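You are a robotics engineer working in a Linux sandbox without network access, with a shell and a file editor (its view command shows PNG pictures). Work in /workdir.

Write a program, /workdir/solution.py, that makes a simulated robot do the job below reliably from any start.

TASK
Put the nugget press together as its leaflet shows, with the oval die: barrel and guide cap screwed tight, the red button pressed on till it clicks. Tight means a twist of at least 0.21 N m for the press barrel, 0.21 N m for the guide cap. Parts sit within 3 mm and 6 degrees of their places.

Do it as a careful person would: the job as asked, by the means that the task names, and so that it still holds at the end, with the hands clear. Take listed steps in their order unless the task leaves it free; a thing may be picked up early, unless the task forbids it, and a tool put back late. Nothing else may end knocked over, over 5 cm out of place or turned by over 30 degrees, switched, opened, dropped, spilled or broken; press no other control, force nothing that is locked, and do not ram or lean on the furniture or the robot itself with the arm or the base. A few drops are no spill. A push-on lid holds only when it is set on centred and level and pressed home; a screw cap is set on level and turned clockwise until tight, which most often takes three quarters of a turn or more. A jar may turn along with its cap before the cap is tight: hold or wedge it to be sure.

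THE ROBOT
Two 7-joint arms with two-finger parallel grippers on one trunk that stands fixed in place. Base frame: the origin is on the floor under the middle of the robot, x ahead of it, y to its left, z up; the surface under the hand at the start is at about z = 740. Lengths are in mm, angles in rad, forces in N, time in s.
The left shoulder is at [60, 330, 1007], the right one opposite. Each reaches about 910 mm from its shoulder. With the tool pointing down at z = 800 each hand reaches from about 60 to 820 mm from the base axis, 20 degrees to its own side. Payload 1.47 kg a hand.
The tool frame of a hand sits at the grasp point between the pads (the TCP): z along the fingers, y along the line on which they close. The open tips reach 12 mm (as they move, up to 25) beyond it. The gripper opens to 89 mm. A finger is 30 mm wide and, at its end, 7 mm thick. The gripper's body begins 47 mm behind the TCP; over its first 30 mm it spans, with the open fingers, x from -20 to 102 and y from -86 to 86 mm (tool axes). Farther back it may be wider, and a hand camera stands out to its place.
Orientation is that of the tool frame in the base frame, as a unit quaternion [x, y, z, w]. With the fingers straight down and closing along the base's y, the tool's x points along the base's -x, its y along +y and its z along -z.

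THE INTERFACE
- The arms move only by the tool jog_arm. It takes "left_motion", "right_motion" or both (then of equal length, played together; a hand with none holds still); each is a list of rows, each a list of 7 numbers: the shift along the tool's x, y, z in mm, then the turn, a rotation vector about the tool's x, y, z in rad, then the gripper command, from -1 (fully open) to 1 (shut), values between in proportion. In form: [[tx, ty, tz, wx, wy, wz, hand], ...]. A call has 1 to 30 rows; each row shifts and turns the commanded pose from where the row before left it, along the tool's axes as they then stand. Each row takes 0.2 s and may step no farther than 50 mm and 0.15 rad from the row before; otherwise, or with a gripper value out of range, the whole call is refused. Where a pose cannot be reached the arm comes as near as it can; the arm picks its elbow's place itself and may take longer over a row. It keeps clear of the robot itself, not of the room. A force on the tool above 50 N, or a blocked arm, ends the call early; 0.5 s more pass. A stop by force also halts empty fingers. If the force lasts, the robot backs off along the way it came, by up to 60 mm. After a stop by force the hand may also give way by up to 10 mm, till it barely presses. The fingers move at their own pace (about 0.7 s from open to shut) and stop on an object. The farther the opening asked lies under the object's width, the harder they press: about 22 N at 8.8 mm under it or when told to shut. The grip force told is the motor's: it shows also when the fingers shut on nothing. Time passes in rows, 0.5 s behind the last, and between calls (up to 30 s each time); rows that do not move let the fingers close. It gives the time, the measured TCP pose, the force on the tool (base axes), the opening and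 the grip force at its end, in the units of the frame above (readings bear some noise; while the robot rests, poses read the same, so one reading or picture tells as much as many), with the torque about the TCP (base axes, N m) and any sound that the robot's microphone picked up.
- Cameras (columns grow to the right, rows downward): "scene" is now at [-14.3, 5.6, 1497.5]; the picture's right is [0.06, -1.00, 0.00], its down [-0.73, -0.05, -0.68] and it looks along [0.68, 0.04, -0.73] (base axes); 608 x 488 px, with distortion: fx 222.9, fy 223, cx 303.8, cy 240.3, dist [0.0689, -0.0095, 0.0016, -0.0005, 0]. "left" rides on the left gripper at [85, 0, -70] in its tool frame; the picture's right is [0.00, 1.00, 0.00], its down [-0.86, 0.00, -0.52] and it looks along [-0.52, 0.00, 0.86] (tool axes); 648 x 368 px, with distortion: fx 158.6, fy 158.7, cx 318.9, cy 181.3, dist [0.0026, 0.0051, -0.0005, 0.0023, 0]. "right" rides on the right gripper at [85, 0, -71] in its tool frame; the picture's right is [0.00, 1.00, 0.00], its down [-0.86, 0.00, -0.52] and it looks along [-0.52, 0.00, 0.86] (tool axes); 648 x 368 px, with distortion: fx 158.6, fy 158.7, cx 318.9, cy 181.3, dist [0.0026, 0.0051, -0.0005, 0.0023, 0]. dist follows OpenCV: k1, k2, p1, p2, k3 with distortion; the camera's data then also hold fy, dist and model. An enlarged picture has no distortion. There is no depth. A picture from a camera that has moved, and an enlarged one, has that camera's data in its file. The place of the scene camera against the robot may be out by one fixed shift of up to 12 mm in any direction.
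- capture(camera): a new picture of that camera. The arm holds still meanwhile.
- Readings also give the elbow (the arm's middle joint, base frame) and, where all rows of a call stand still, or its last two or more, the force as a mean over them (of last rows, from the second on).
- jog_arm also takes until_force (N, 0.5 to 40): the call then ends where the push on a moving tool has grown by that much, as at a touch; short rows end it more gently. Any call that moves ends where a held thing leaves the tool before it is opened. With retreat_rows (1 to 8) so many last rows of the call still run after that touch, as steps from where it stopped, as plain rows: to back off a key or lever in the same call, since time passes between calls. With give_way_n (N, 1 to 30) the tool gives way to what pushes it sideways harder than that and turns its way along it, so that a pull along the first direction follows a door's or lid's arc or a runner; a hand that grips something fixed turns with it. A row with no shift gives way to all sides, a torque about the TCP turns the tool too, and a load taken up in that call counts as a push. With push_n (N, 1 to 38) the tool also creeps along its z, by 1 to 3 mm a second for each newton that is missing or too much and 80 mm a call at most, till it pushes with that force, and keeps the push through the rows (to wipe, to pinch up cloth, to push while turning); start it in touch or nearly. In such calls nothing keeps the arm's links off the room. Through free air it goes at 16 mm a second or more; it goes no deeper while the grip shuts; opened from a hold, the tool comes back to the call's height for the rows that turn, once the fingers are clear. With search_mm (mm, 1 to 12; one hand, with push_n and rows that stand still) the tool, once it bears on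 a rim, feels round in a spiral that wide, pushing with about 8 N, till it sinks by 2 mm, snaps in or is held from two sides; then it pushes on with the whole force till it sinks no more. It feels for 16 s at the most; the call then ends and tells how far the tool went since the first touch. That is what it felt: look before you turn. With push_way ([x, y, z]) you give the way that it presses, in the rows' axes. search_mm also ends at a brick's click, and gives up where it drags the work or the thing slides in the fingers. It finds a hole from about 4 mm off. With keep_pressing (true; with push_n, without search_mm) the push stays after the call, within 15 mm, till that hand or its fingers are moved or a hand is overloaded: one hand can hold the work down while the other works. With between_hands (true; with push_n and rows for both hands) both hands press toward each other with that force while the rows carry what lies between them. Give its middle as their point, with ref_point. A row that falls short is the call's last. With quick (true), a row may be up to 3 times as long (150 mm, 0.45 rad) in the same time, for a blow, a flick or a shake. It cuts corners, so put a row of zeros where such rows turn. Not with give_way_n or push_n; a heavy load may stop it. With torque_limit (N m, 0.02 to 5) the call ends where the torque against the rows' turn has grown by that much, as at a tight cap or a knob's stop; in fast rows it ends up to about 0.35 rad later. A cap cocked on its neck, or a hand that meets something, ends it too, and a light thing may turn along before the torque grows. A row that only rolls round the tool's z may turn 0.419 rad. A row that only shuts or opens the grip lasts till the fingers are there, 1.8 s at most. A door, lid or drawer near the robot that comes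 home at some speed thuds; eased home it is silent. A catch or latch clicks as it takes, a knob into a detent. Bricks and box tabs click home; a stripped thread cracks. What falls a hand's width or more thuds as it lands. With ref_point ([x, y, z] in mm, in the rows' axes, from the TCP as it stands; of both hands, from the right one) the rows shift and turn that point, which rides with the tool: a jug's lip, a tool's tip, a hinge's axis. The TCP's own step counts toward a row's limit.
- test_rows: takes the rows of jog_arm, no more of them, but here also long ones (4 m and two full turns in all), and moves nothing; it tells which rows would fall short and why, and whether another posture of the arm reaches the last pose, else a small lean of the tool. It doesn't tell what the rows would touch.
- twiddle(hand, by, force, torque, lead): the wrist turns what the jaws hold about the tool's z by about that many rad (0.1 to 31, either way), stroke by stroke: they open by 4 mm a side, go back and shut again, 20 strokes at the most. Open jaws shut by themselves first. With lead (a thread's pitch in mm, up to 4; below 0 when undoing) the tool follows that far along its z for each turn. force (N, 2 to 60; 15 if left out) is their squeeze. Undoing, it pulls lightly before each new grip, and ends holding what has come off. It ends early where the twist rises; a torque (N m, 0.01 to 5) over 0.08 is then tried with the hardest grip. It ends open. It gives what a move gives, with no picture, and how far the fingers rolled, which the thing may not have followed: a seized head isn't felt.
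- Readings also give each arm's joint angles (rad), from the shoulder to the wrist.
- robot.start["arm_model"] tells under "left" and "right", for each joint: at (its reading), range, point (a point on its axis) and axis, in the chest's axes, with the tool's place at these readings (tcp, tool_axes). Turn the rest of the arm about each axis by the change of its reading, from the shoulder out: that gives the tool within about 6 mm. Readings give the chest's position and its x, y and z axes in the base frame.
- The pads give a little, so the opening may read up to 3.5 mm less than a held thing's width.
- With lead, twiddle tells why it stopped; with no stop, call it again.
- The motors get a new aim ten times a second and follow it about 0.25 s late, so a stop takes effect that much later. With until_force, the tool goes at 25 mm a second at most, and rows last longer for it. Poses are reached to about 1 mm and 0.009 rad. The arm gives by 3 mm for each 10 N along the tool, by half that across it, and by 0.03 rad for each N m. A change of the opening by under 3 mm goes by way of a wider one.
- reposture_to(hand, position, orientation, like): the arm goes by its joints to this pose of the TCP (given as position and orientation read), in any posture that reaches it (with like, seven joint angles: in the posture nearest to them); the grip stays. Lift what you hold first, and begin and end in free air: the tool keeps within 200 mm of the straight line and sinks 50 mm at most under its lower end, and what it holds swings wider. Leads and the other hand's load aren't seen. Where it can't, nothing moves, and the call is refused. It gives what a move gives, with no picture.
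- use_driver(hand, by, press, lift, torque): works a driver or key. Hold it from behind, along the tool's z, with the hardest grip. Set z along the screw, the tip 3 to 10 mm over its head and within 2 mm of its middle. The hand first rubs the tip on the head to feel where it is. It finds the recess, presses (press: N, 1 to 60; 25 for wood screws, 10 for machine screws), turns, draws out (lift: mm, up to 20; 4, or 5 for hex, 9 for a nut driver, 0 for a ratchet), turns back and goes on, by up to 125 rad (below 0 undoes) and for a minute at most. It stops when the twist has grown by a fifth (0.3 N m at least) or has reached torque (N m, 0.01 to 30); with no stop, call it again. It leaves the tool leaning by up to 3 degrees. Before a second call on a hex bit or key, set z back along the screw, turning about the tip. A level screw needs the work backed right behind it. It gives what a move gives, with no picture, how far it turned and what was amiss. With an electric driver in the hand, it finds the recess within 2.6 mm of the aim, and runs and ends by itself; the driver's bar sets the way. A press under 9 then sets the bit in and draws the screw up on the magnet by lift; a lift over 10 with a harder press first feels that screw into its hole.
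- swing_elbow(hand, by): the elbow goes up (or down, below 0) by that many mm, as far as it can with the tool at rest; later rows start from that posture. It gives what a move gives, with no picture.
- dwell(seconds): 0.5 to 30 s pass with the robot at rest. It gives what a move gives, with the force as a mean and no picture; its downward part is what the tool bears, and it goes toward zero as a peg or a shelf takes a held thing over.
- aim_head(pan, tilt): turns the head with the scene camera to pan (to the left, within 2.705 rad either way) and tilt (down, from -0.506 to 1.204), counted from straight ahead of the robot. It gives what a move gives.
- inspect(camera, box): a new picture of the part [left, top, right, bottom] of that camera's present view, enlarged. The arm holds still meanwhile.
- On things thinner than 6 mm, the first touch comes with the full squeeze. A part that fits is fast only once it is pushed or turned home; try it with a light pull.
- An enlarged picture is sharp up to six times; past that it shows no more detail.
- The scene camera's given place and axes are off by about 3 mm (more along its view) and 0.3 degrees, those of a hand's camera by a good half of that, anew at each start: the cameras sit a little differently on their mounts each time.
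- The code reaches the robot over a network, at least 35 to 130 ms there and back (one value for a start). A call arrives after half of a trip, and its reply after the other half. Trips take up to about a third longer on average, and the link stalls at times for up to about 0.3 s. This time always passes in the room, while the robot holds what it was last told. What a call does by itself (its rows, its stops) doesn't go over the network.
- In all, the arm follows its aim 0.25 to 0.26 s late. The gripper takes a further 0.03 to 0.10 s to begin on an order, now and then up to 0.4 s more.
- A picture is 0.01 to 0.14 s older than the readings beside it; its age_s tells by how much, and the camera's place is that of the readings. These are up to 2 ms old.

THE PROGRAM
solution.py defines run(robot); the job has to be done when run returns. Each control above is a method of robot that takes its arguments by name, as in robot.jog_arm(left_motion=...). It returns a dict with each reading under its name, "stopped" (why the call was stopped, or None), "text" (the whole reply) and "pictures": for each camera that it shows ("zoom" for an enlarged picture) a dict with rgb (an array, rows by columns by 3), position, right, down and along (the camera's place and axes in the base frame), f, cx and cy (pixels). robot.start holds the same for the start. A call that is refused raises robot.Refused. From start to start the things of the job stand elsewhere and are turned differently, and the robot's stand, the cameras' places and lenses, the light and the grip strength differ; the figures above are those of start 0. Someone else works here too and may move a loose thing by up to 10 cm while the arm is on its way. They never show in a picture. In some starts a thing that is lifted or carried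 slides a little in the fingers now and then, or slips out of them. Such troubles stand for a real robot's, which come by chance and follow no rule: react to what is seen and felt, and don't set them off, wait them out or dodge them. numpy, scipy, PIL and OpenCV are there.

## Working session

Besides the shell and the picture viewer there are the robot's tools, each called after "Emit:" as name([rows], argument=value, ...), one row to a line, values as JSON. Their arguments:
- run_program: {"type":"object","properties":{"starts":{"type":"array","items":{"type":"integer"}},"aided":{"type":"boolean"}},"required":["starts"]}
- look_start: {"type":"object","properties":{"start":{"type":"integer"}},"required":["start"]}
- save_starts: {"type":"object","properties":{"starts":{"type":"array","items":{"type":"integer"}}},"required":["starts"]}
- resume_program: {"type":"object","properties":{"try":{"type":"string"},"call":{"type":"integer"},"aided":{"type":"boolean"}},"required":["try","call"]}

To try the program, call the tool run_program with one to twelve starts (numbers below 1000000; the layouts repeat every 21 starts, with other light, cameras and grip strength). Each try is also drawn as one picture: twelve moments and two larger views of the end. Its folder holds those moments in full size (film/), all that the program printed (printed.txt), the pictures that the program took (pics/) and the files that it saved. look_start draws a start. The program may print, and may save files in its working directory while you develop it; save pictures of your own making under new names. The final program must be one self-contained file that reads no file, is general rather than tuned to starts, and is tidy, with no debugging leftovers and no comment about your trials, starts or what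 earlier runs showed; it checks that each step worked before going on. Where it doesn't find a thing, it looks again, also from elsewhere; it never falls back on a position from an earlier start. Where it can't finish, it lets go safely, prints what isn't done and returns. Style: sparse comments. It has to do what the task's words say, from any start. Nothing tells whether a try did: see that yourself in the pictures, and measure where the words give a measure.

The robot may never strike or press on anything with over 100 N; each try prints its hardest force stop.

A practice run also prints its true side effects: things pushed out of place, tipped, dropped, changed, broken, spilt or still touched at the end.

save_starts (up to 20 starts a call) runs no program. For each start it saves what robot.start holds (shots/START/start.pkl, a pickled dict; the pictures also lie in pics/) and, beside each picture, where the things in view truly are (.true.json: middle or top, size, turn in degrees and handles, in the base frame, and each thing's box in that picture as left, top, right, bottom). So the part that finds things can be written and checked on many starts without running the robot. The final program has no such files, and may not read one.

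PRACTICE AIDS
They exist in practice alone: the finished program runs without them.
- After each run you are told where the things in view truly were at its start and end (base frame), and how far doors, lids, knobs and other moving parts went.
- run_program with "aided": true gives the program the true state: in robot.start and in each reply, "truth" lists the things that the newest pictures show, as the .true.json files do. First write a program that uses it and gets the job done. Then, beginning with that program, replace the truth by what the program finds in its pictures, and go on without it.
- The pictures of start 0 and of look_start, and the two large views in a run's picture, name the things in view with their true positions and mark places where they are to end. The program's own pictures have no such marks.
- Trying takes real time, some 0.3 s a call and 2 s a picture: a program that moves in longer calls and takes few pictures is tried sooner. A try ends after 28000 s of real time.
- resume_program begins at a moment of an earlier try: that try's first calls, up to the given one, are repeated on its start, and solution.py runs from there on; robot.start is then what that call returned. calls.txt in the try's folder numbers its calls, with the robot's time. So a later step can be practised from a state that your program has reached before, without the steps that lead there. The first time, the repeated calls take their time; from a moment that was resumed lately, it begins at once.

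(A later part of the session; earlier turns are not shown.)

```bash
cd /workdir && cat > dev/lg <<'EOF'
#!/bin/bash
grep -v "twist\|calib \|at grip\|  width" /workdir/runs/$1/log.txt | cut -c1-${2:-220}
EOF
chmod +x dev/lg; dev/lg 021_start1 260
```

```text
leaflet 0.18 [82.8  2.6  1.  -1.2 60. ] cpu 9
handle [440] cpu 9 1016.9
  options 6 [2.5, 2.6, 2.7] cpu 12
  plan handle right 22 az/lean [(-20, 42), (90, 42)] [723.1 -69.8 893.   90.    0. ] cpu 13
  track handle 0.56 [ 571.1 -277.4  740.   -20.5    0. ]
      true press handle [571.0, -277.0, 747.0] -21.0 0 [740.0, 754.0]
  track handle 0.52 [ 571.1 -277.4  740.   -20.4    0. ]
      true press handle [571.0, -277.0, 747.0] -21.0 0 [740.0, 754.0]
   no way [468] right [723.1 -77.1 964.3  90.  138. ] right hand would fall short: row 14, 15, 16, 17, 18, 19, 20 (row 14: the arm is stretched; short by 54.0 mm and 0.0 rad; another posture of the arm re
   no way [469] right [723.1 -77.1 964.3  90.  138. ] right hand would fall short: row 13, 14, 15, 16, 17, 18 (row 13: the arm is stretched; short by 16.0 mm and 0.052 rad; another posture of the arm reac
   no way [470] right [723.1 -77.1 964.3  90.  138. ] right hand would fall short: row 11, 12, 13, 14, 15, 16 (row 11: the arm is stretched; short by 24.0 mm and 0.175 rad; another posture of the arm reac
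   DROP handle [ 578.3 -106.7  781.9   47.1   32. ]
TROUBLE [474] [('right', array([ 585.1, -100. ,  811.4,   60.5,  170. ]), 0.2)]
Trying again: the handle slipped from the fingers (test).
handle [474] cpu 16 1072.9
  standing 0.63 [566.2 -99.9 740.    1.3   0. ] cpu 22
   no way [488] left [553.7 -78.2 827.4 -60.  147. ] left hand would fall short: row 9 (row 9: joint 1 at its end (1 is at the shoulder); short by 6.0 mm and 0.017 rad; another posture of the arm reaches
   no way [489] left [553.7 -78.2 827.4 -60.  147. ] left hand would fall short: row 10 (row 10: joint 1 at its end (1 is at the shoulder); short by 8.0 mm and 0.0 rad; another posture of the arm reaches
   no way [490] left [553.7 -78.2 827.4 -60.  147. ] left hand would fall short: row 10 (row 10: joint 1 at its end (1 is at the shoulder); short by 6.0 mm and 0.017 rad; another posture of the arm reach
   no way [491] left [553.7 -78.2 827.4 -60.  147. ] left hand would fall short: row 10 (row 10: joint 1 at its end (1 is at the shoulder); short by 5.0 mm and 0.035 rad; another posture of the arm reach
   no way [492] left [553.7 -78.2 827.4 -60.  147. ] left hand would fall short: row 5, 6, 7 (row 5: joint 1 at its end (1 is at the shoulder); short by 4.0 mm and 0.052 rad; another posture of the arm r
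   no way [493] left [553.7 -78.2 827.4 -60.  147. ] left hand would fall short: row 12 (row 12: joint 1 at its end (1 is at the shoulder); short by 9.0 mm and 0.0 rad; another posture of the arm reaches
   no way [494] left [553.7 -78.2 827.4 -60.  147. ] left hand would fall short: row 12 (row 12: joint 1 at its end (1 is at the shoulder); short by 6.0 mm and 0.017 rad; another posture of the arm reach
   no way [495] left [553.7 -78.2 827.4 -60.  147. ] left hand would fall short: row 13 (row 13: joint 1 at its end (1 is at the shoulder); short by 1.0 mm and 0.07 rad; another posture of the arm reache
   no way [496] left [553.7 -78.2 827.4 -60.  147. ] left hand would fall short: row 10, 11 (row 10: joint 1 at its end (1 is at the shoulder); short by 8.0 mm and 0.017 rad; another posture of the arm r
   no way [497] left [553.7 -78.2 827.4 -60.  147. ] left hand would fall short: row 11 (row 11: joint 1 at its end (1 is at the shoulder); short by 12.0 mm and 0.035 rad; another posture of the arm reac
   no way [498] left [553.7 -78.2 827.4 -60.  147. ] left hand would fall short: row 15 (row 15: joint 1 at its end (1 is at the shoulder); short by 7.0 mm and 0.087 rad; another posture of the arm reach
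   no way [499] left [553.7 -78.2 827.4 -60.  147. ] left hand would fall short: row 6, 7 (row 6: joint 1 at its end (1 is at the shoulder); short by 4.0 mm and 0.052 rad; another posture of the arm reac
   no way [500] left [553.7 -78.2 827.4 -60.  147. ] left hand would fall short: row 6, 7, 8, 9, 10, 11 (row 6: joint 1 at its end (1 is at the shoulder); short by 9.0 mm and 0.052 rad; another posture o
  examine handle 0.68 [568.4 -98.9 740.1   1.5   0.3] [507] cpu 25
      true press handle [568.0, -99.0, 747.0] 1.0 0 [740.0, 754.0]
  options 6 [2.4, 2.5, 2.5] cpu 26
  plan handle right 22 az/lean [(2, 42), (90, 42)] [723.1 -69.8 893.   90.    0. ] cpu 26
  track handle 0.54 [568.2 -98.9 740.1   1.7   0.3]
      true press handle [568.0, -99.0, 747.0] 1.0 0 [740.0, 754.0]
  track handle 0.54 [568.3 -98.7 740.1   1.5   0.3]
      true press handle [568.0, -99.0, 747.0] 1.0 0 [740.0, 754.0]
  held 0.57 [723.4 -69.5 933.4  90.2   0.2] was [723.5 -69.1 933.9  90.3   0.2]
      true press handle [724.0, -70.0, 941.0] 90.0 0 [933.0, 948.0]
  slid? 0.63 [723.4 -69.5 933.4  90.2   0.2]
  lowered [722.6 -70.1 893.3  89.8   0.2] [-0.5  0.1  0.8]
  examine handle 0.8 [723.2 -70.3 893.3  90.    1.2] [552] cpu 30
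      true press handle [723.0, -70.0, 900.0] 90.0 0 [893.0, 907.0]
button [552] cpu 30 1192.2
  options 960 [1.2, 1.3, 1.3] cpu 34
  plan button right 21 az/lean [(-10, 35), (60, 35)] [723.1 -69.8 908.   70.    0. ] cpu 35
  track button 0.79 [ 710.6 -327.8  740.     0.     0. ]
      true handle button [711.0, -328.0, 748.0] 69.0 0 [740.0, 756.0]
  track button 0.85 [ 710.7 -328.2  740.     0.     0. ]
      true handle button [711.0, -328.0, 748.0] 69.0 0 [740.0, 756.0]
   DROP button [ 692.8 -223.1  768.6   67.7    0. ]
TROUBLE [584] [('right', array([ 693. , -210. ,  838. ,   60.2,  145. ]), 0.0)]
Trying again: the button slipped from the fingers (test).
button [584] cpu 38 1243.6
  standing 0.74 [ 663.9 -205.7  740.     0.     0. ] cpu 41
  examine button 0.77 [ 661.6 -203.7  756.2  -64.1  178.2] [601] cpu 72
      true handle button [662.0, -204.0, 748.0] -19.0 180 [740.0, 756.0]
  options 0 [] cpu 72
  removals 314 15 [16.2, 16.2, 16.3, 16.3, 16.3] cpu 78
  plan button right 21 az/lean [(-4, -10), (0, 80)] [ 655.3 -199.8  750.8  -90.    90. ] cpu 78
  track button 0.65 [ 662.2 -203.7  756.2  -64.9  178.2]
      true handle button [662.0, -204.0, 748.0] -19.0 180 [740.0, 756.0]
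  track button 0.72 [ 661.7 -203.8  756.2  -63.1  178.2]
      true handle button [662.0, -204.0, 748.0] -19.0 180 [740.0, 756.0]
  set down [ 654.8 -198.9  767.3  -89.6   90.4] [ 1.2 -0.2  0.2]
  examine button 0.78 [ 675.2 -194.5  755.9  173.   179.1] [636] cpu 113
      true handle button [675.0, -194.0, 748.0] 46.0 180 [740.0, 756.0]
button [636] cpu 113 1365.2
  options 0 [] cpu 115
  removals 297 15 [16.2, 16.3, 16.3, 16.5, 16.5] cpu 120
  no reach right [(13, 70), (0, -16)] right hand would fall short: row 19, 20, 21, 22, 23, 24, 25, 26 (row 19: joint 1 at its end (1 is at the shoulder); short by 3.0 mm and 0.052 rad; another postu
  plan button right 21 az/lean [(-7, 70), (0, -16)] [ 640.8 -209.8  751.9  180.    94. ] cpu 121
  track button 0.76 [ 675.2 -194.5  755.9  173.1  179.1]
      true handle button [675.0, -194.0, 748.0] 46.0 180 [740.0, 756.0]
  track button 0.78 [ 675.3 -194.4  755.9  173.2  179.1]
      true handle button [675.0, -194.0, 748.0] 46.0 180 [740.0, 756.0]
   no way [675] right [ 648.  -209.8  788.9   -0.2  164. ] right hand would fall short: row 12, 13, 14, 15, 16, 19 (row 12: joint 1 at its end (1 is at the shoulder); short by 5.0 mm and 0.105 rad; another pos
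   no way [676] right [ 648.  -209.8  788.9   -0.2  164. ] right hand would fall short: row 13, 14, 15, 16, 19 (row 13: joint 1 at its end (1 is at the shoulder); short by 1.0 mm and 0.087 rad; another posture
   no way [677] right [ 648.  -209.8  788.9   -0.2  164. ] right hand would fall short: row 13, 14, 15, 16 (row 13: joint 1 at its end (1 is at the shoulder); short by 1.0 mm and 0.087 rad; another posture of 
   no way [678] right [ 648.  -209.8  788.9   -0.2  164. ] right hand would fall short: row 15, 16, 17, 18, 21 (row 15: joint 1 at its end (1 is at the shoulder); short by 3.0 mm and 0.052 rad; another posture
   no way [679] right [ 648.  -209.8  788.9   -0.2  164. ] right hand would fall short: row 15, 16, 17, 18, 21 (row 15: joint 1 at its end (1 is at the shoulder); short by 1.0 mm and 0.087 rad; another posture
   no way [680] right [ 648.  -209.8  788.9   -0.2  164. ] right hand would fall short: row 14, 15, 16, 19 (row 14: joint 1 at its end (1 is at the shoulder); short by 8.0 mm and 0.087 rad; another posture of 
   no way [681] right [ 648.  -209.8  788.9   -0.2  164. ] right hand would fall short: row 13, 14, 15, 16, 19 (row 13: joint 1 at its end (1 is at the shoulder); short by 6.0 mm and 0.087 rad; another posture
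   no way [682] right [ 648.  -209.8  788.9   -0.2  164. ] right hand would fall short: row 11, 14, 15, 16, 17, 18, 21 (row 11: joint 1 at its end (1 is at the shoulder); short by 4.0 mm and 0.087 rad; another
   no way [683] right [ 648.  -209.8  788.9   -0.2  164. ] right hand would fall short: row 16, 17, 18, 19, 22 (row 16: joint 1 at its end (1 is at the shoulder); short by 4.0 mm and 0.035 rad; another posture
   no way [684] right [ 648.  -209.8  788.9   -0.2  164. ] right hand would fall short: row 17, 18, 19, 20, 23 (row 17: joint 1 at its end (1 is at the shoulder); short by 3.0 mm and 0.087 rad; another posture
   no way [685] right [ 648.  -209.8  788.9   -0.2  164. ] right hand would fall short: row 13, 14, 15, 16, 18, 20, 23 (row 13: joint 1 at its end (1 is at the shoulder); short by 2.0 mm and 0.087 rad; another
   no way [686] right [ 648.  -209.8  788.9   -0.2  164. ] right hand would fall short: row 11, 12, 13, 14 (row 11: joint 1 at its end (1 is at the shoulder); short by 5.0 mm and 0.175 rad; another posture of 
   no way [687] right [ 648.  -209.8  788.9   -0.2  164. ] right hand would fall short: row 9, 10, 11, 12, 13, 14, 15 (row 9: joint 1, 6 at its end (1 is at the shoulder); short by 6.0 mm and 0.122 rad; anothe
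TROUBLE [687] [('right', array([ 659. , -191.8,  776.8,   -9.6,  110.5]), 20.8)]
Trying again: the right hand finds no way.
button [687] cpu 124 1451.0
  standing 0.77 [ 677.6 -197.   740.     0.     0. ] cpu 127
  examine button 0.76 [ 675.3 -195.1  756.2 -175.8  179.7] [716] cpu 158
      true handle button [675.0, -195.0, 748.0] 46.0 180 [740.0, 756.0]
  options 0 [] cpu 158
  removals 326 15 [16.1, 16.2, 16.3, 16.4, 16.4] cpu 164
  plan button right 21 az/lean [(4, 70), (0, -16)] [ 640.8 -209.8  751.9  180.    94. ] cpu 164
  track button 0.73 [ 675.2 -195.1  756.2 -175.8  179.7]
      true handle button [675.0, -195.0, 748.0] 46.0 180 [740.0, 756.0]
  track button 0.77 [ 675.3 -195.3  756.2 -175.8  179.7]
      true handle button [675.0, -195.0, 748.0] 46.0 180 [740.0, 756.0]
   no way [742] right [ 648.  -209.9  788.4    0.2  164. ] right hand would fall short: row 12, 13, 14, 15, 16, 19 (row 12: joint 1 at its end (1 is at the shoulder); short by 4.0 mm and 0.087 rad; another pos
   no way [743] right [ 648.  -209.9  788.4    0.2  164. ] right hand would fall short: row 13, 14, 15, 16, 19 (row 13: joint 1 at its end (1 is at the shoulder); short by 1.0 mm and 0.087 rad; another posture
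   no way [744] right [ 648.  -209.9  788.4    0.2  164. ] right hand would fall short: row 13, 14, 15, 16 (row 13: joint 1 at its end (1 is at the shoulder); short by 1.0 mm and 0.087 rad; another posture of 
   no way [745] right [ 648.  -209.9  788.4    0.2  164. ] right hand would fall short: row 14, 15, 16, 17, 20 (row 14: joint 1 at its end (1 is at the shoulder); short by 4.0 mm and 0.052 rad; another posture
   no way [746] right [ 648.  -209.9  788.4    0.2  164. ] right hand would fall short: row 15, 16, 17, 18, 21 (row 15: joint 1 at its end (1 is at the shoulder); short by 1.0 mm and 0.105 rad; another posture
   no way [747] right [ 648.  -209.9  788.4    0.2  164. ] right hand would fall short: row 14, 15, 16, 17, 20 (row 14: joint 1 at its end (1 is at the shoulder); short by 5.0 mm and 0.087 rad; another posture
   no way [748] right [ 648.  -209.9  788.4    0.2  164. ] right hand would fall short: row 13, 14, 15, 16, 17, 20 (row 13: joint 1 at its end (1 is at the shoulder); short by 1.0 mm and 0.07 rad; another post
   no way [749] right [ 648.  -209.9  788.4    0.2  164. ] right hand would fall short: row 11, 13, 14, 15, 16, 17, 20 (row 11: joint 1 at its end (1 is at the shoulder); short by 4.0 mm and 0.087 rad; another
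   no way [750] right [ 648.  -209.9  788.4    0.2  164. ] right hand would fall short: row 15, 16, 17, 18, 21 (row 15: joint 1 at its end (1 is at the shoulder); short by 5.0 mm and 0.035 rad; another posture
   no way [751] right [ 648.  -209.9  788.4    0.2  164. ] right hand would fall short: row 17, 18, 19, 20, 23 (row 17: joint 1 at its end (1 is at the shoulder); short by 1.0 mm and 0.07 rad; another posture 
   no way [752] right [ 648.  -209.9  788.4    0.2  164. ] right hand would fall short: row 13, 14, 15, 16, 17, 18, 19, 20, 23 (row 13: joint 1 at its end (1 is at the shoulder); short by 3.0 mm and 0.087 rad;
   no way [753] right [ 648.  -209.9  788.4    0.2  164. ] right hand would fall short: row 11, 12, 13, 14 (row 11: joint 1 at its end (1 is at the shoulder); short by 5.0 mm and 0.175 rad; another posture of 
   no way [754] right [ 648.  -209.9  788.4    0.2  164. ] right hand would fall short: row 9, 10, 11, 12, 13, 14, 15 (row 9: joint 1, 6 at its end (1 is at the shoulder); short by 5.0 mm and 0.122 rad; anothe
TROUBLE [754] [('right', array([ 658.7, -197.6,  777.4,    4.4,  110.3]), 20.3)]
Trying again: the right hand finds no way.
button [754] cpu 167 1556.2
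  standing 0.74 [ 677.4 -197.7  740.     0.     0. ] cpu 170
  examine button 0.75 [ 675.  -195.8  756.4  165.6  178.9] [783] cpu 191
      true handle button [675.0, -196.0, 748.0] 46.0 180 [740.0, 756.0]
  options 0 [] cpu 191
  removals 320 15 [16.2, 16.3, 16.3, 16.5, 16.5] cpu 196
  plan button right 21 az/lean [(-14, 70), (0, -16)] [ 640.8 -209.8  751.9  180.    94. ] cpu 196
  track button 0.73 [ 674.9 -195.5  756.4  165.3  178.9]
      true handle button [675.0, -196.0, 748.0] 46.0 180 [740.0, 756.0]
  track button 0.75 [ 675.1 -195.7  756.4  165.2  178.9]
      true handle button [675.0, -196.0, 748.0] 46.0 180 [740.0, 756.0]
   no way [806] right [ 648.  -209.6  789.3    0.   164. ] right hand would fall short: row 12, 13, 14, 15, 16, 19 (row 12: joint 1 at its end (1 is at the shoulder); short by 3.0 mm and 0.087 rad; another pos
   no way [807] right [ 648.  -209.6  789.3    0.   164. ] right hand would fall short: row 12, 13, 14, 15, 16, 19 (row 12: joint 1 at its end (1 is at the shoulder); short by 0.0 mm and 0.07 rad; another post
   no way [808] right [ 648.  -209.6  789.3    0.   164. ] right hand would fall short: row 12, 13, 14, 15, 16 (row 12: joint 1 at its end (1 is at the shoulder); short by 1.0 mm and 0.087 rad; another posture
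   no way [809] right [ 648.  -209.6  789.3    0.   164. ] right hand would fall short: row 14, 15, 16, 17, 18, 21 (row 14: joint 1 at its end (1 is at the shoulder); short by 1.0 mm and 0.07 rad; another post
   no way [810] right [ 648.  -209.6  789.3    0.   164. ] right hand would fall short: row 16, 17, 18, 19, 22 (row 16: joint 1 at its end (1 is at the shoulder); short by 4.0 mm and 0.052 rad; another posture
   no way [811] right [ 648.  -209.6  789.3    0.   164. ] right hand would fall short: row 11, 12, 13, 14, 15, 16, 19 (row 11: joint 1 at its end (1 is at the shoulder); short by 4.0 mm and 0.07 rad; another 
   no way [812] right [ 648.  -209.6  789.3    0.   164. ] right hand would fall short: row 13, 14, 15, 16, 19 (row 13: joint 1 at its end (1 is at the shoulder); short by 6.0 mm and 0.087 rad; another posture
   no way [813] right [ 648.  -209.6  789.3    0.   164. ] right hand would fall short: row 11, 16, 17, 18, 19, 22 (row 11: joint 1 at its end (1 is at the shoulder); short by 4.0 mm and 0.105 rad; another pos
   no way [814] right [ 648.  -209.6  789.3    0.   164. ] right hand would fall short: row 17, 18, 19, 20, 23 (row 17: joint 1 at its end (1 is at the shoulder); short by 2.0 mm and 0.105 rad; another posture
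   no way [815] right [ 648.  -209.6  789.3    0.   164. ] right hand would fall short: row 17, 18, 19, 20, 23 (row 17: joint 1, 6 at its end (1 is at the shoulder); short by 5.0 mm and 0.035 rad; another post
   no way [816] right [ 648.  -209.6  789.3    0.   164. ] right hand would fall short: row 13, 14, 15, 16, 18, 20, 23 (row 13: joint 1 at its end (1 is at the shoulder); short by 3.0 mm and 0.087 rad; another
   no way [817] right [ 648.  -209.6  789.3    0.   164. ] right hand would fall short: row 11, 12, 13, 14 (row 11: joint 1 at its end (1 is at the shoulder); short by 6.0 mm and 0.192 rad; another posture of 
   no way [818] right [ 648.  -209.6  789.3    0.   164. ] right hand would fall short: row 9, 10, 11, 12, 13, 14, 15 (row 9: joint 1, 6 at its end (1 is at the shoulder); short by 7.0 mm and 0.14 rad; another
TROUBLE [818] [('right', array([ 658.7, -191.1,  777.7,  -11.8,  110.3]), 21.6)]
Trying again: the right hand finds no way.
button [818] cpu 198 1648.9
  standing 0.75 [ 678.5 -197.7  740.     0.     0. ] cpu 200
  examine button 0.71 [ 675.9 -195.7  756.7  -59.   178.4] [847] cpu 224
      true handle button [676.0, -196.0, 748.0] 46.0 180 [740.0, 756.0]
  options 0 [] cpu 224
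  removals 345 15 [16.2, 16.3, 16.5, 16.5, 16.5] cpu 228
  plan button right 21 az/lean [(1, 68), (0, -12)] [ 650.8 -249.8  754.8  -85.4   98. ] cpu 229
  track button 0.69 [ 675.6 -195.7  756.7  -59.   178.4]
      true handle button [676.0, -196.0, 748.0] 46.0 180 [740.0, 756.0]
  track button 0.75 [ 675.9 -195.7  756.7  -59.1  178.4]
      true handle button [676.0, -196.0, 748.0] 46.0 180 [740.0, 756.0]
   no way [870] right [ 656.  -249.7  788.7    0.   167.8] right hand would fall short: row 12, 13, 14, 15, 18 (row 12: joint 1 at its end (1 is at the shoulder); short by 5.0 mm and 0.087 rad; another posture
   no way [871] right [ 656.  -249.7  788.7    0.   167.8] right hand would fall short: row 13, 14, 15, 18 (row 13: joint 1 at its end (1 is at the shoulder); short by 4.0 mm and 0.087 rad; another posture of 
   no way [872] right [ 656.  -249.7  788.7    0.   167.8] right hand would fall short: row 13, 14, 15, 19 (row 13: joint 1 at its end (1 is at the shoulder); short by 3.0 mm and 0.087 rad; another posture of 
   no way [873] right [ 656.  -249.7  788.7    0.   167.8] right hand would fall short: row 14, 15, 16, 19 (row 14: joint 1 at its end (1 is at the shoulder); short by 2.0 mm and 0.087 rad; another posture of 
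   no way [874] right [ 656.  -249.7  788.7    0.   167.8] right hand would fall short: row 15, 16, 17, 20 (row 15: joint 1 at its end (1 is at the shoulder); short by 4.0 mm and 0.087 rad; another posture of 
   no way [875] right [ 656.  -249.7  788.7    0.   167.8] right hand would fall short: row 13, 14, 15, 18 (row 13: joint 1 at its end (1 is at the shoulder); short by 3.0 mm and 0.087 rad; another posture of 
   no way [876] right [ 656.  -249.7  788.7    0.   167.8] right hand would fall short: row 13, 14, 15, 18 (row 13: joint 1 at its end (1 is at the shoulder); short by 9.0 mm and 0.087 rad; another posture of 
   no way [877] right [ 656.  -249.7  788.7    0.   167.8] right hand would fall short: row 14, 15, 16, 19 (row 14: joint 1 at its end (1 is at the shoulder); short by 9.0 mm and 0.087 rad; another posture of 
   no way [878] right [ 656.  -249.7  788.7    0.   167.8] right hand would fall short: row 14, 15, 16, 17, 18, 19 (row 14: joint 1, 6 at its end (1 is at the shoulder); short by 4.0 mm and 0.105 rad; another 
   no way [879] right [ 656.  -249.7  788.7    0.   167.8] right hand would fall short: row 17, 18, 19, 22 (row 17: joint 1 at its end (1 is at the shoulder); short by 5.0 mm and 0.105 rad; another posture of 
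   no way [880] right [ 656.  -249.7  788.7    0.   167.8] right hand would fall short: row 15, 16, 17, 20 (row 15: joint 1 at its end (1 is at the shoulder); short by 10.0 mm and 0.07 rad; another posture of 
   no way [881] right [ 656.  -249.7  788.7    0.   167.8] right hand would fall short: row 14, 15, 16, 17, 18, 19, 20 (row 14: joint 1 at its end (1 is at the shoulder); short by 6.0 mm and 0.087 rad; another
   no way [882] right [ 656.  -249.7  788.7    0.   167.8] right hand would fall short: row 19, 20, 21 (row 19: joint 1 at its end (1 is at the shoulder); short by 3.0 mm and 0.087 rad; another posture of the 
TROUBLE [882] [('right', array([ 662.7, -195.7,  776.6,    1.1,  111.8]), 20.4)]
Trying again: the right hand finds no way.
button [882] cpu 231 1740.7
  standing 0.75 [ 678.9 -197.9  740.     0.     0. ] cpu 233
  examine button 0.73 [ 676.3 -196.1  756.6  180.   179.1] [911] cpu 258
      true handle button [676.0, -196.0, 748.0] 46.0 180 [740.0, 756.0]
  options 0 [] cpu 258
  removals 351 15 [16.2, 16.2, 16.4, 16.4, 16.4] cpu 262
  plan button left 21 az/lean [(-20, 69), (-30, 60)] [ 634.3 -210.4  756.7  170.3  170. ] cpu 262
  track button 0.77 [ 676.  -196.   756.6  179.5  179.1]
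      true handle button [676.0, -196.0, 748.0] 46.0 180 [740.0, 756.0]
  track button 0.77 [ 676.2 -195.9  756.6  179.2  179.1]
      true handle button [676.0, -196.0, 748.0] 46.0 180 [740.0, 756.0]
  set down [ 635.5 -211.2  757.1  170.1  169.8] [ 0.5  0.6 -0.6]
  examine button 0.78 [ 632.7 -210.   755.9  170.   179.6] [945] cpu 267
      true handle button [633.0, -210.0, 748.0] 36.0 180 [740.0, 756.0]
button [945] cpu 267 1856.4
  options 0 [] cpu 269
  removals 335 15 [15.8, 15.9, 15.9, 15.9, 16.0] cpu 273
  plan button left 21 az/lean [(-10, 70), (60, -16)] [ 567.  -183.1  751.9 -120.    94. ] cpu 273
  track button 0.79 [ 632.6 -209.9  755.9  170.   179.6]
      true handle button [633.0, -210.0, 748.0] 36.0 180 [740.0, 756.0]
  track button 0.77 [ 632.8 -210.1  755.9  169.7  179.6]
      true handle button [633.0, -210.0, 748.0] 36.0 180 [740.0, 756.0]
  set down [ 566.6 -182.8  751.4 -120.4   93.9] [-0.6 -0.8  0.7]
  examine button 0.77 [ 567.8 -181.9  750.1  -27.3   89.6] [987] cpu 278
      true handle button [564.0, -189.0, 750.0] 149.0 90 [735.0, 765.0]
button [987] cpu 278 1935.7
  options 0 [] cpu 280
  removals 80 15 [4.4, 4.4, 5.4, 5.4, 5.6] cpu 288
  plan button right 21 az/lean [(59, 70), (30, -10)] [ 564.3 -179.1  742.2 -150.    10. ] cpu 288
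  track button 0.8 [ 567.8 -182.1  750.1 -120.9   89.6]
      true handle button [564.0, -189.0, 750.0] 149.0 90 [735.0, 765.0]
  track button 0.82 [ 567.8 -182.1  750.1 -121.1   89.6]
      true handle button [564.0, -189.0, 750.0] 149.0 90 [735.0, 765.0]
  set down [ 564.5 -179.1  742.1 -150.    10.1] [0.4 0.2 0.4]
  examine button 0.84 [ 564.9 -179.   740.2 -166.     0.3] [1025] cpu 292
      true handle button [565.0, -179.0, 748.0] 162.0 0 [740.0, 756.0]
button [1025] cpu 292 2008.7
  options 1506 [0.5, 0.5, 0.5] cpu 296
  plan button left 21 az/lean [(-56, 35), (-60, 35)] [ 723.1  -69.8  908.  -170.     0. ] cpu 296
  track button 0.79 [ 564.9 -179.   740.2 -165.9    0.3]
      true handle button [565.0, -179.0, 748.0] 162.0 0 [740.0, 756.0]
  track button 0.84 [ 564.8 -179.1  740.2 -165.9    0.3]
      true handle button [565.0, -179.0, 748.0] 162.0 0 [740.0, 756.0]
  held 0.82 [ 723.2  -69.6  934.2 -169.9    0.1] was [ 723.5  -69.7  934.5 -169.9    0.1]
      true handle button [723.0, -70.0, 942.0] 158.0 0 [934.0, 951.0]
   #1057 heard snap
  lowered [ 723.1  -69.8  907.3 -170.     0.1] [ 0.2 -0.7  0. ]
  examine button 0.83 [723.5 -69.7 907.8   0.    0.2] [1069] cpu 299
      true handle button [724.0, -69.0, 916.0] 158.0 0 [908.0, 924.0]
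  examine catch pan 0.58 [723.7 -69.4 754.4   0.6   0.5] [1077] cpu 301
      true catch pan [710.0, -68.0, 765.0] -89.0 0 [754.0, 777.0]
   no way [1082] left [710.6 -48.1 980.4 -60.  147. ] left hand would fall short: row 5, 6, 7, 8, 9 (row 5: joint 7 at its end (1 is at the shoulder); short by 11.0 mm and 0.052 rad; another posture of th
   no way [1083] left [710.6 -48.1 980.4 -60.  147. ] left hand would fall short: row 5, 6, 7, 8, 9, 10 (row 5: joint 7 at its end (1 is at the shoulder); short by 4.0 mm and 0.017 rad; another posture of
   no way [1084] left [710.6 -48.1 980.4 -60.  147. ] left hand would fall short: row 5, 6, 7, 8, 9, 10 (row 5: joint 7 at its end (1 is at the shoulder); short by 10.0 mm and 0.052 rad; another posture o
   no way [1085] left [710.6 -48.1 980.4 -60.  147. ] left hand would fall short: row 6, 7, 8, 9, 10 (row 6: joint 7 at its end (1 is at the shoulder); short by 4.0 mm and 0.017 rad; another posture of th
   no way [1086] left [710.6 -48.1 980.4 -60.  147. ] left hand would fall short: row 4, 5, 6, 7, 9, 10, 11 (row 4: joint 7 at its end (1 is at the shoulder); short by 8.0 mm and 0.087 rad; another postur
   no way [1087] left [710.6 -48.1 980.4 -60.  147. ] left hand would fall short: row 6, 7, 8, 9, 10, 11, 12 (row 6: joint 7 at its end (1 is at the shoulder); short by 4.0 mm and 0.017 rad; another postu
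   no way [1088] left [710.6 -48.1 980.4 -60.  147. ] left hand would fall short: row 7, 8, 9, 10, 11, 12 (row 7: joint 7 at its end (1 is at the shoulder); short by 5.0 mm and 0.017 rad; another posture 
   no way [1089] left [710.6 -48.1 980.4 -60.  147. ] left hand would fall short: row 4, 5, 6, 7, 8, 9, 10, 11, 12, 13 (row 4: joint 7 at its end (1 is at the shoulder); short by 5.0 mm and 0.07 rad; anot
   no way [1090] left [710.6 -48.1 980.4 -60.  147. ] left hand would fall short: row 6, 7, 8, 9, 10, 11, 12, 13, 14 (row 6: joint 7 at its end (1 is at the shoulder); short by 7.0 mm and 0.017 rad; anoth
   no way [1091] left [710.6 -48.1 980.4 -60.  147. ] left hand would fall short: row 9, 10, 11, 12, 13, 14 (row 9: joint 7 at its end (1 is at the shoulder); short by 6.0 mm and 0.0 rad; another posture 
   no way [1092] left [710.6 -48.1 980.4 -60.  147. ] left hand would fall short: row 5, 6, 7, 8, 9, 10, 11, 12, 13, 14 (row 5: joint 7 at its end (1 is at the shoulder); short by 6.0 mm and 0.035 rad; an
   no way [1093] left [710.6 -48.1 980.4 -60.  147. ] left hand would fall short: row 4, 5, 6, 7, 9, 10, 11 (row 4: joint 7 at its end (1 is at the shoulder); short by 4.0 mm and 0.052 rad; another postur
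   no way [1094] left [710.6 -48.1 980.4 -60.  147. ] left hand would fall short: row 4, 5, 6, 7, 8, 9, 10, 11, 12, 13 (row 4: joint 7 at its end (1 is at the shoulder); short by 13.0 mm and 0.157 rad; an
  examine handle 0.7 [723.3 -69.5 893.9  89.9   0.6] [1101] cpu 303
      true press handle [723.0, -70.0, 900.0] 90.0 0 [893.0, 907.0]
The press is put together.
```

```bash
cd /workdir; ls; wc -l src/*.py; cat build.sh
```

```text
__pycache__
build.sh
dev
pics
runs
shots
solution.py
src
src_v1
start0
tr.py
  277 src/a_geom.py
   64 src/b_models.py
  402 src/c_vision.py
  280 src/d_motion.py
  202 src/e_bench.py
  192 src/f_plan.py
  357 src/g_job.py
 1774 total
#!/bin/bash
# build.sh dev [extra.py] | final
cd /workdir
if [ "$1" = final ]; then cat src/*.py | grep -v '# DBG$' > solution.py
else cat src/*.py dev/hooks.py $2 > solution.py; fi
python -m py_compile solution.py && wc -l solution.py
```

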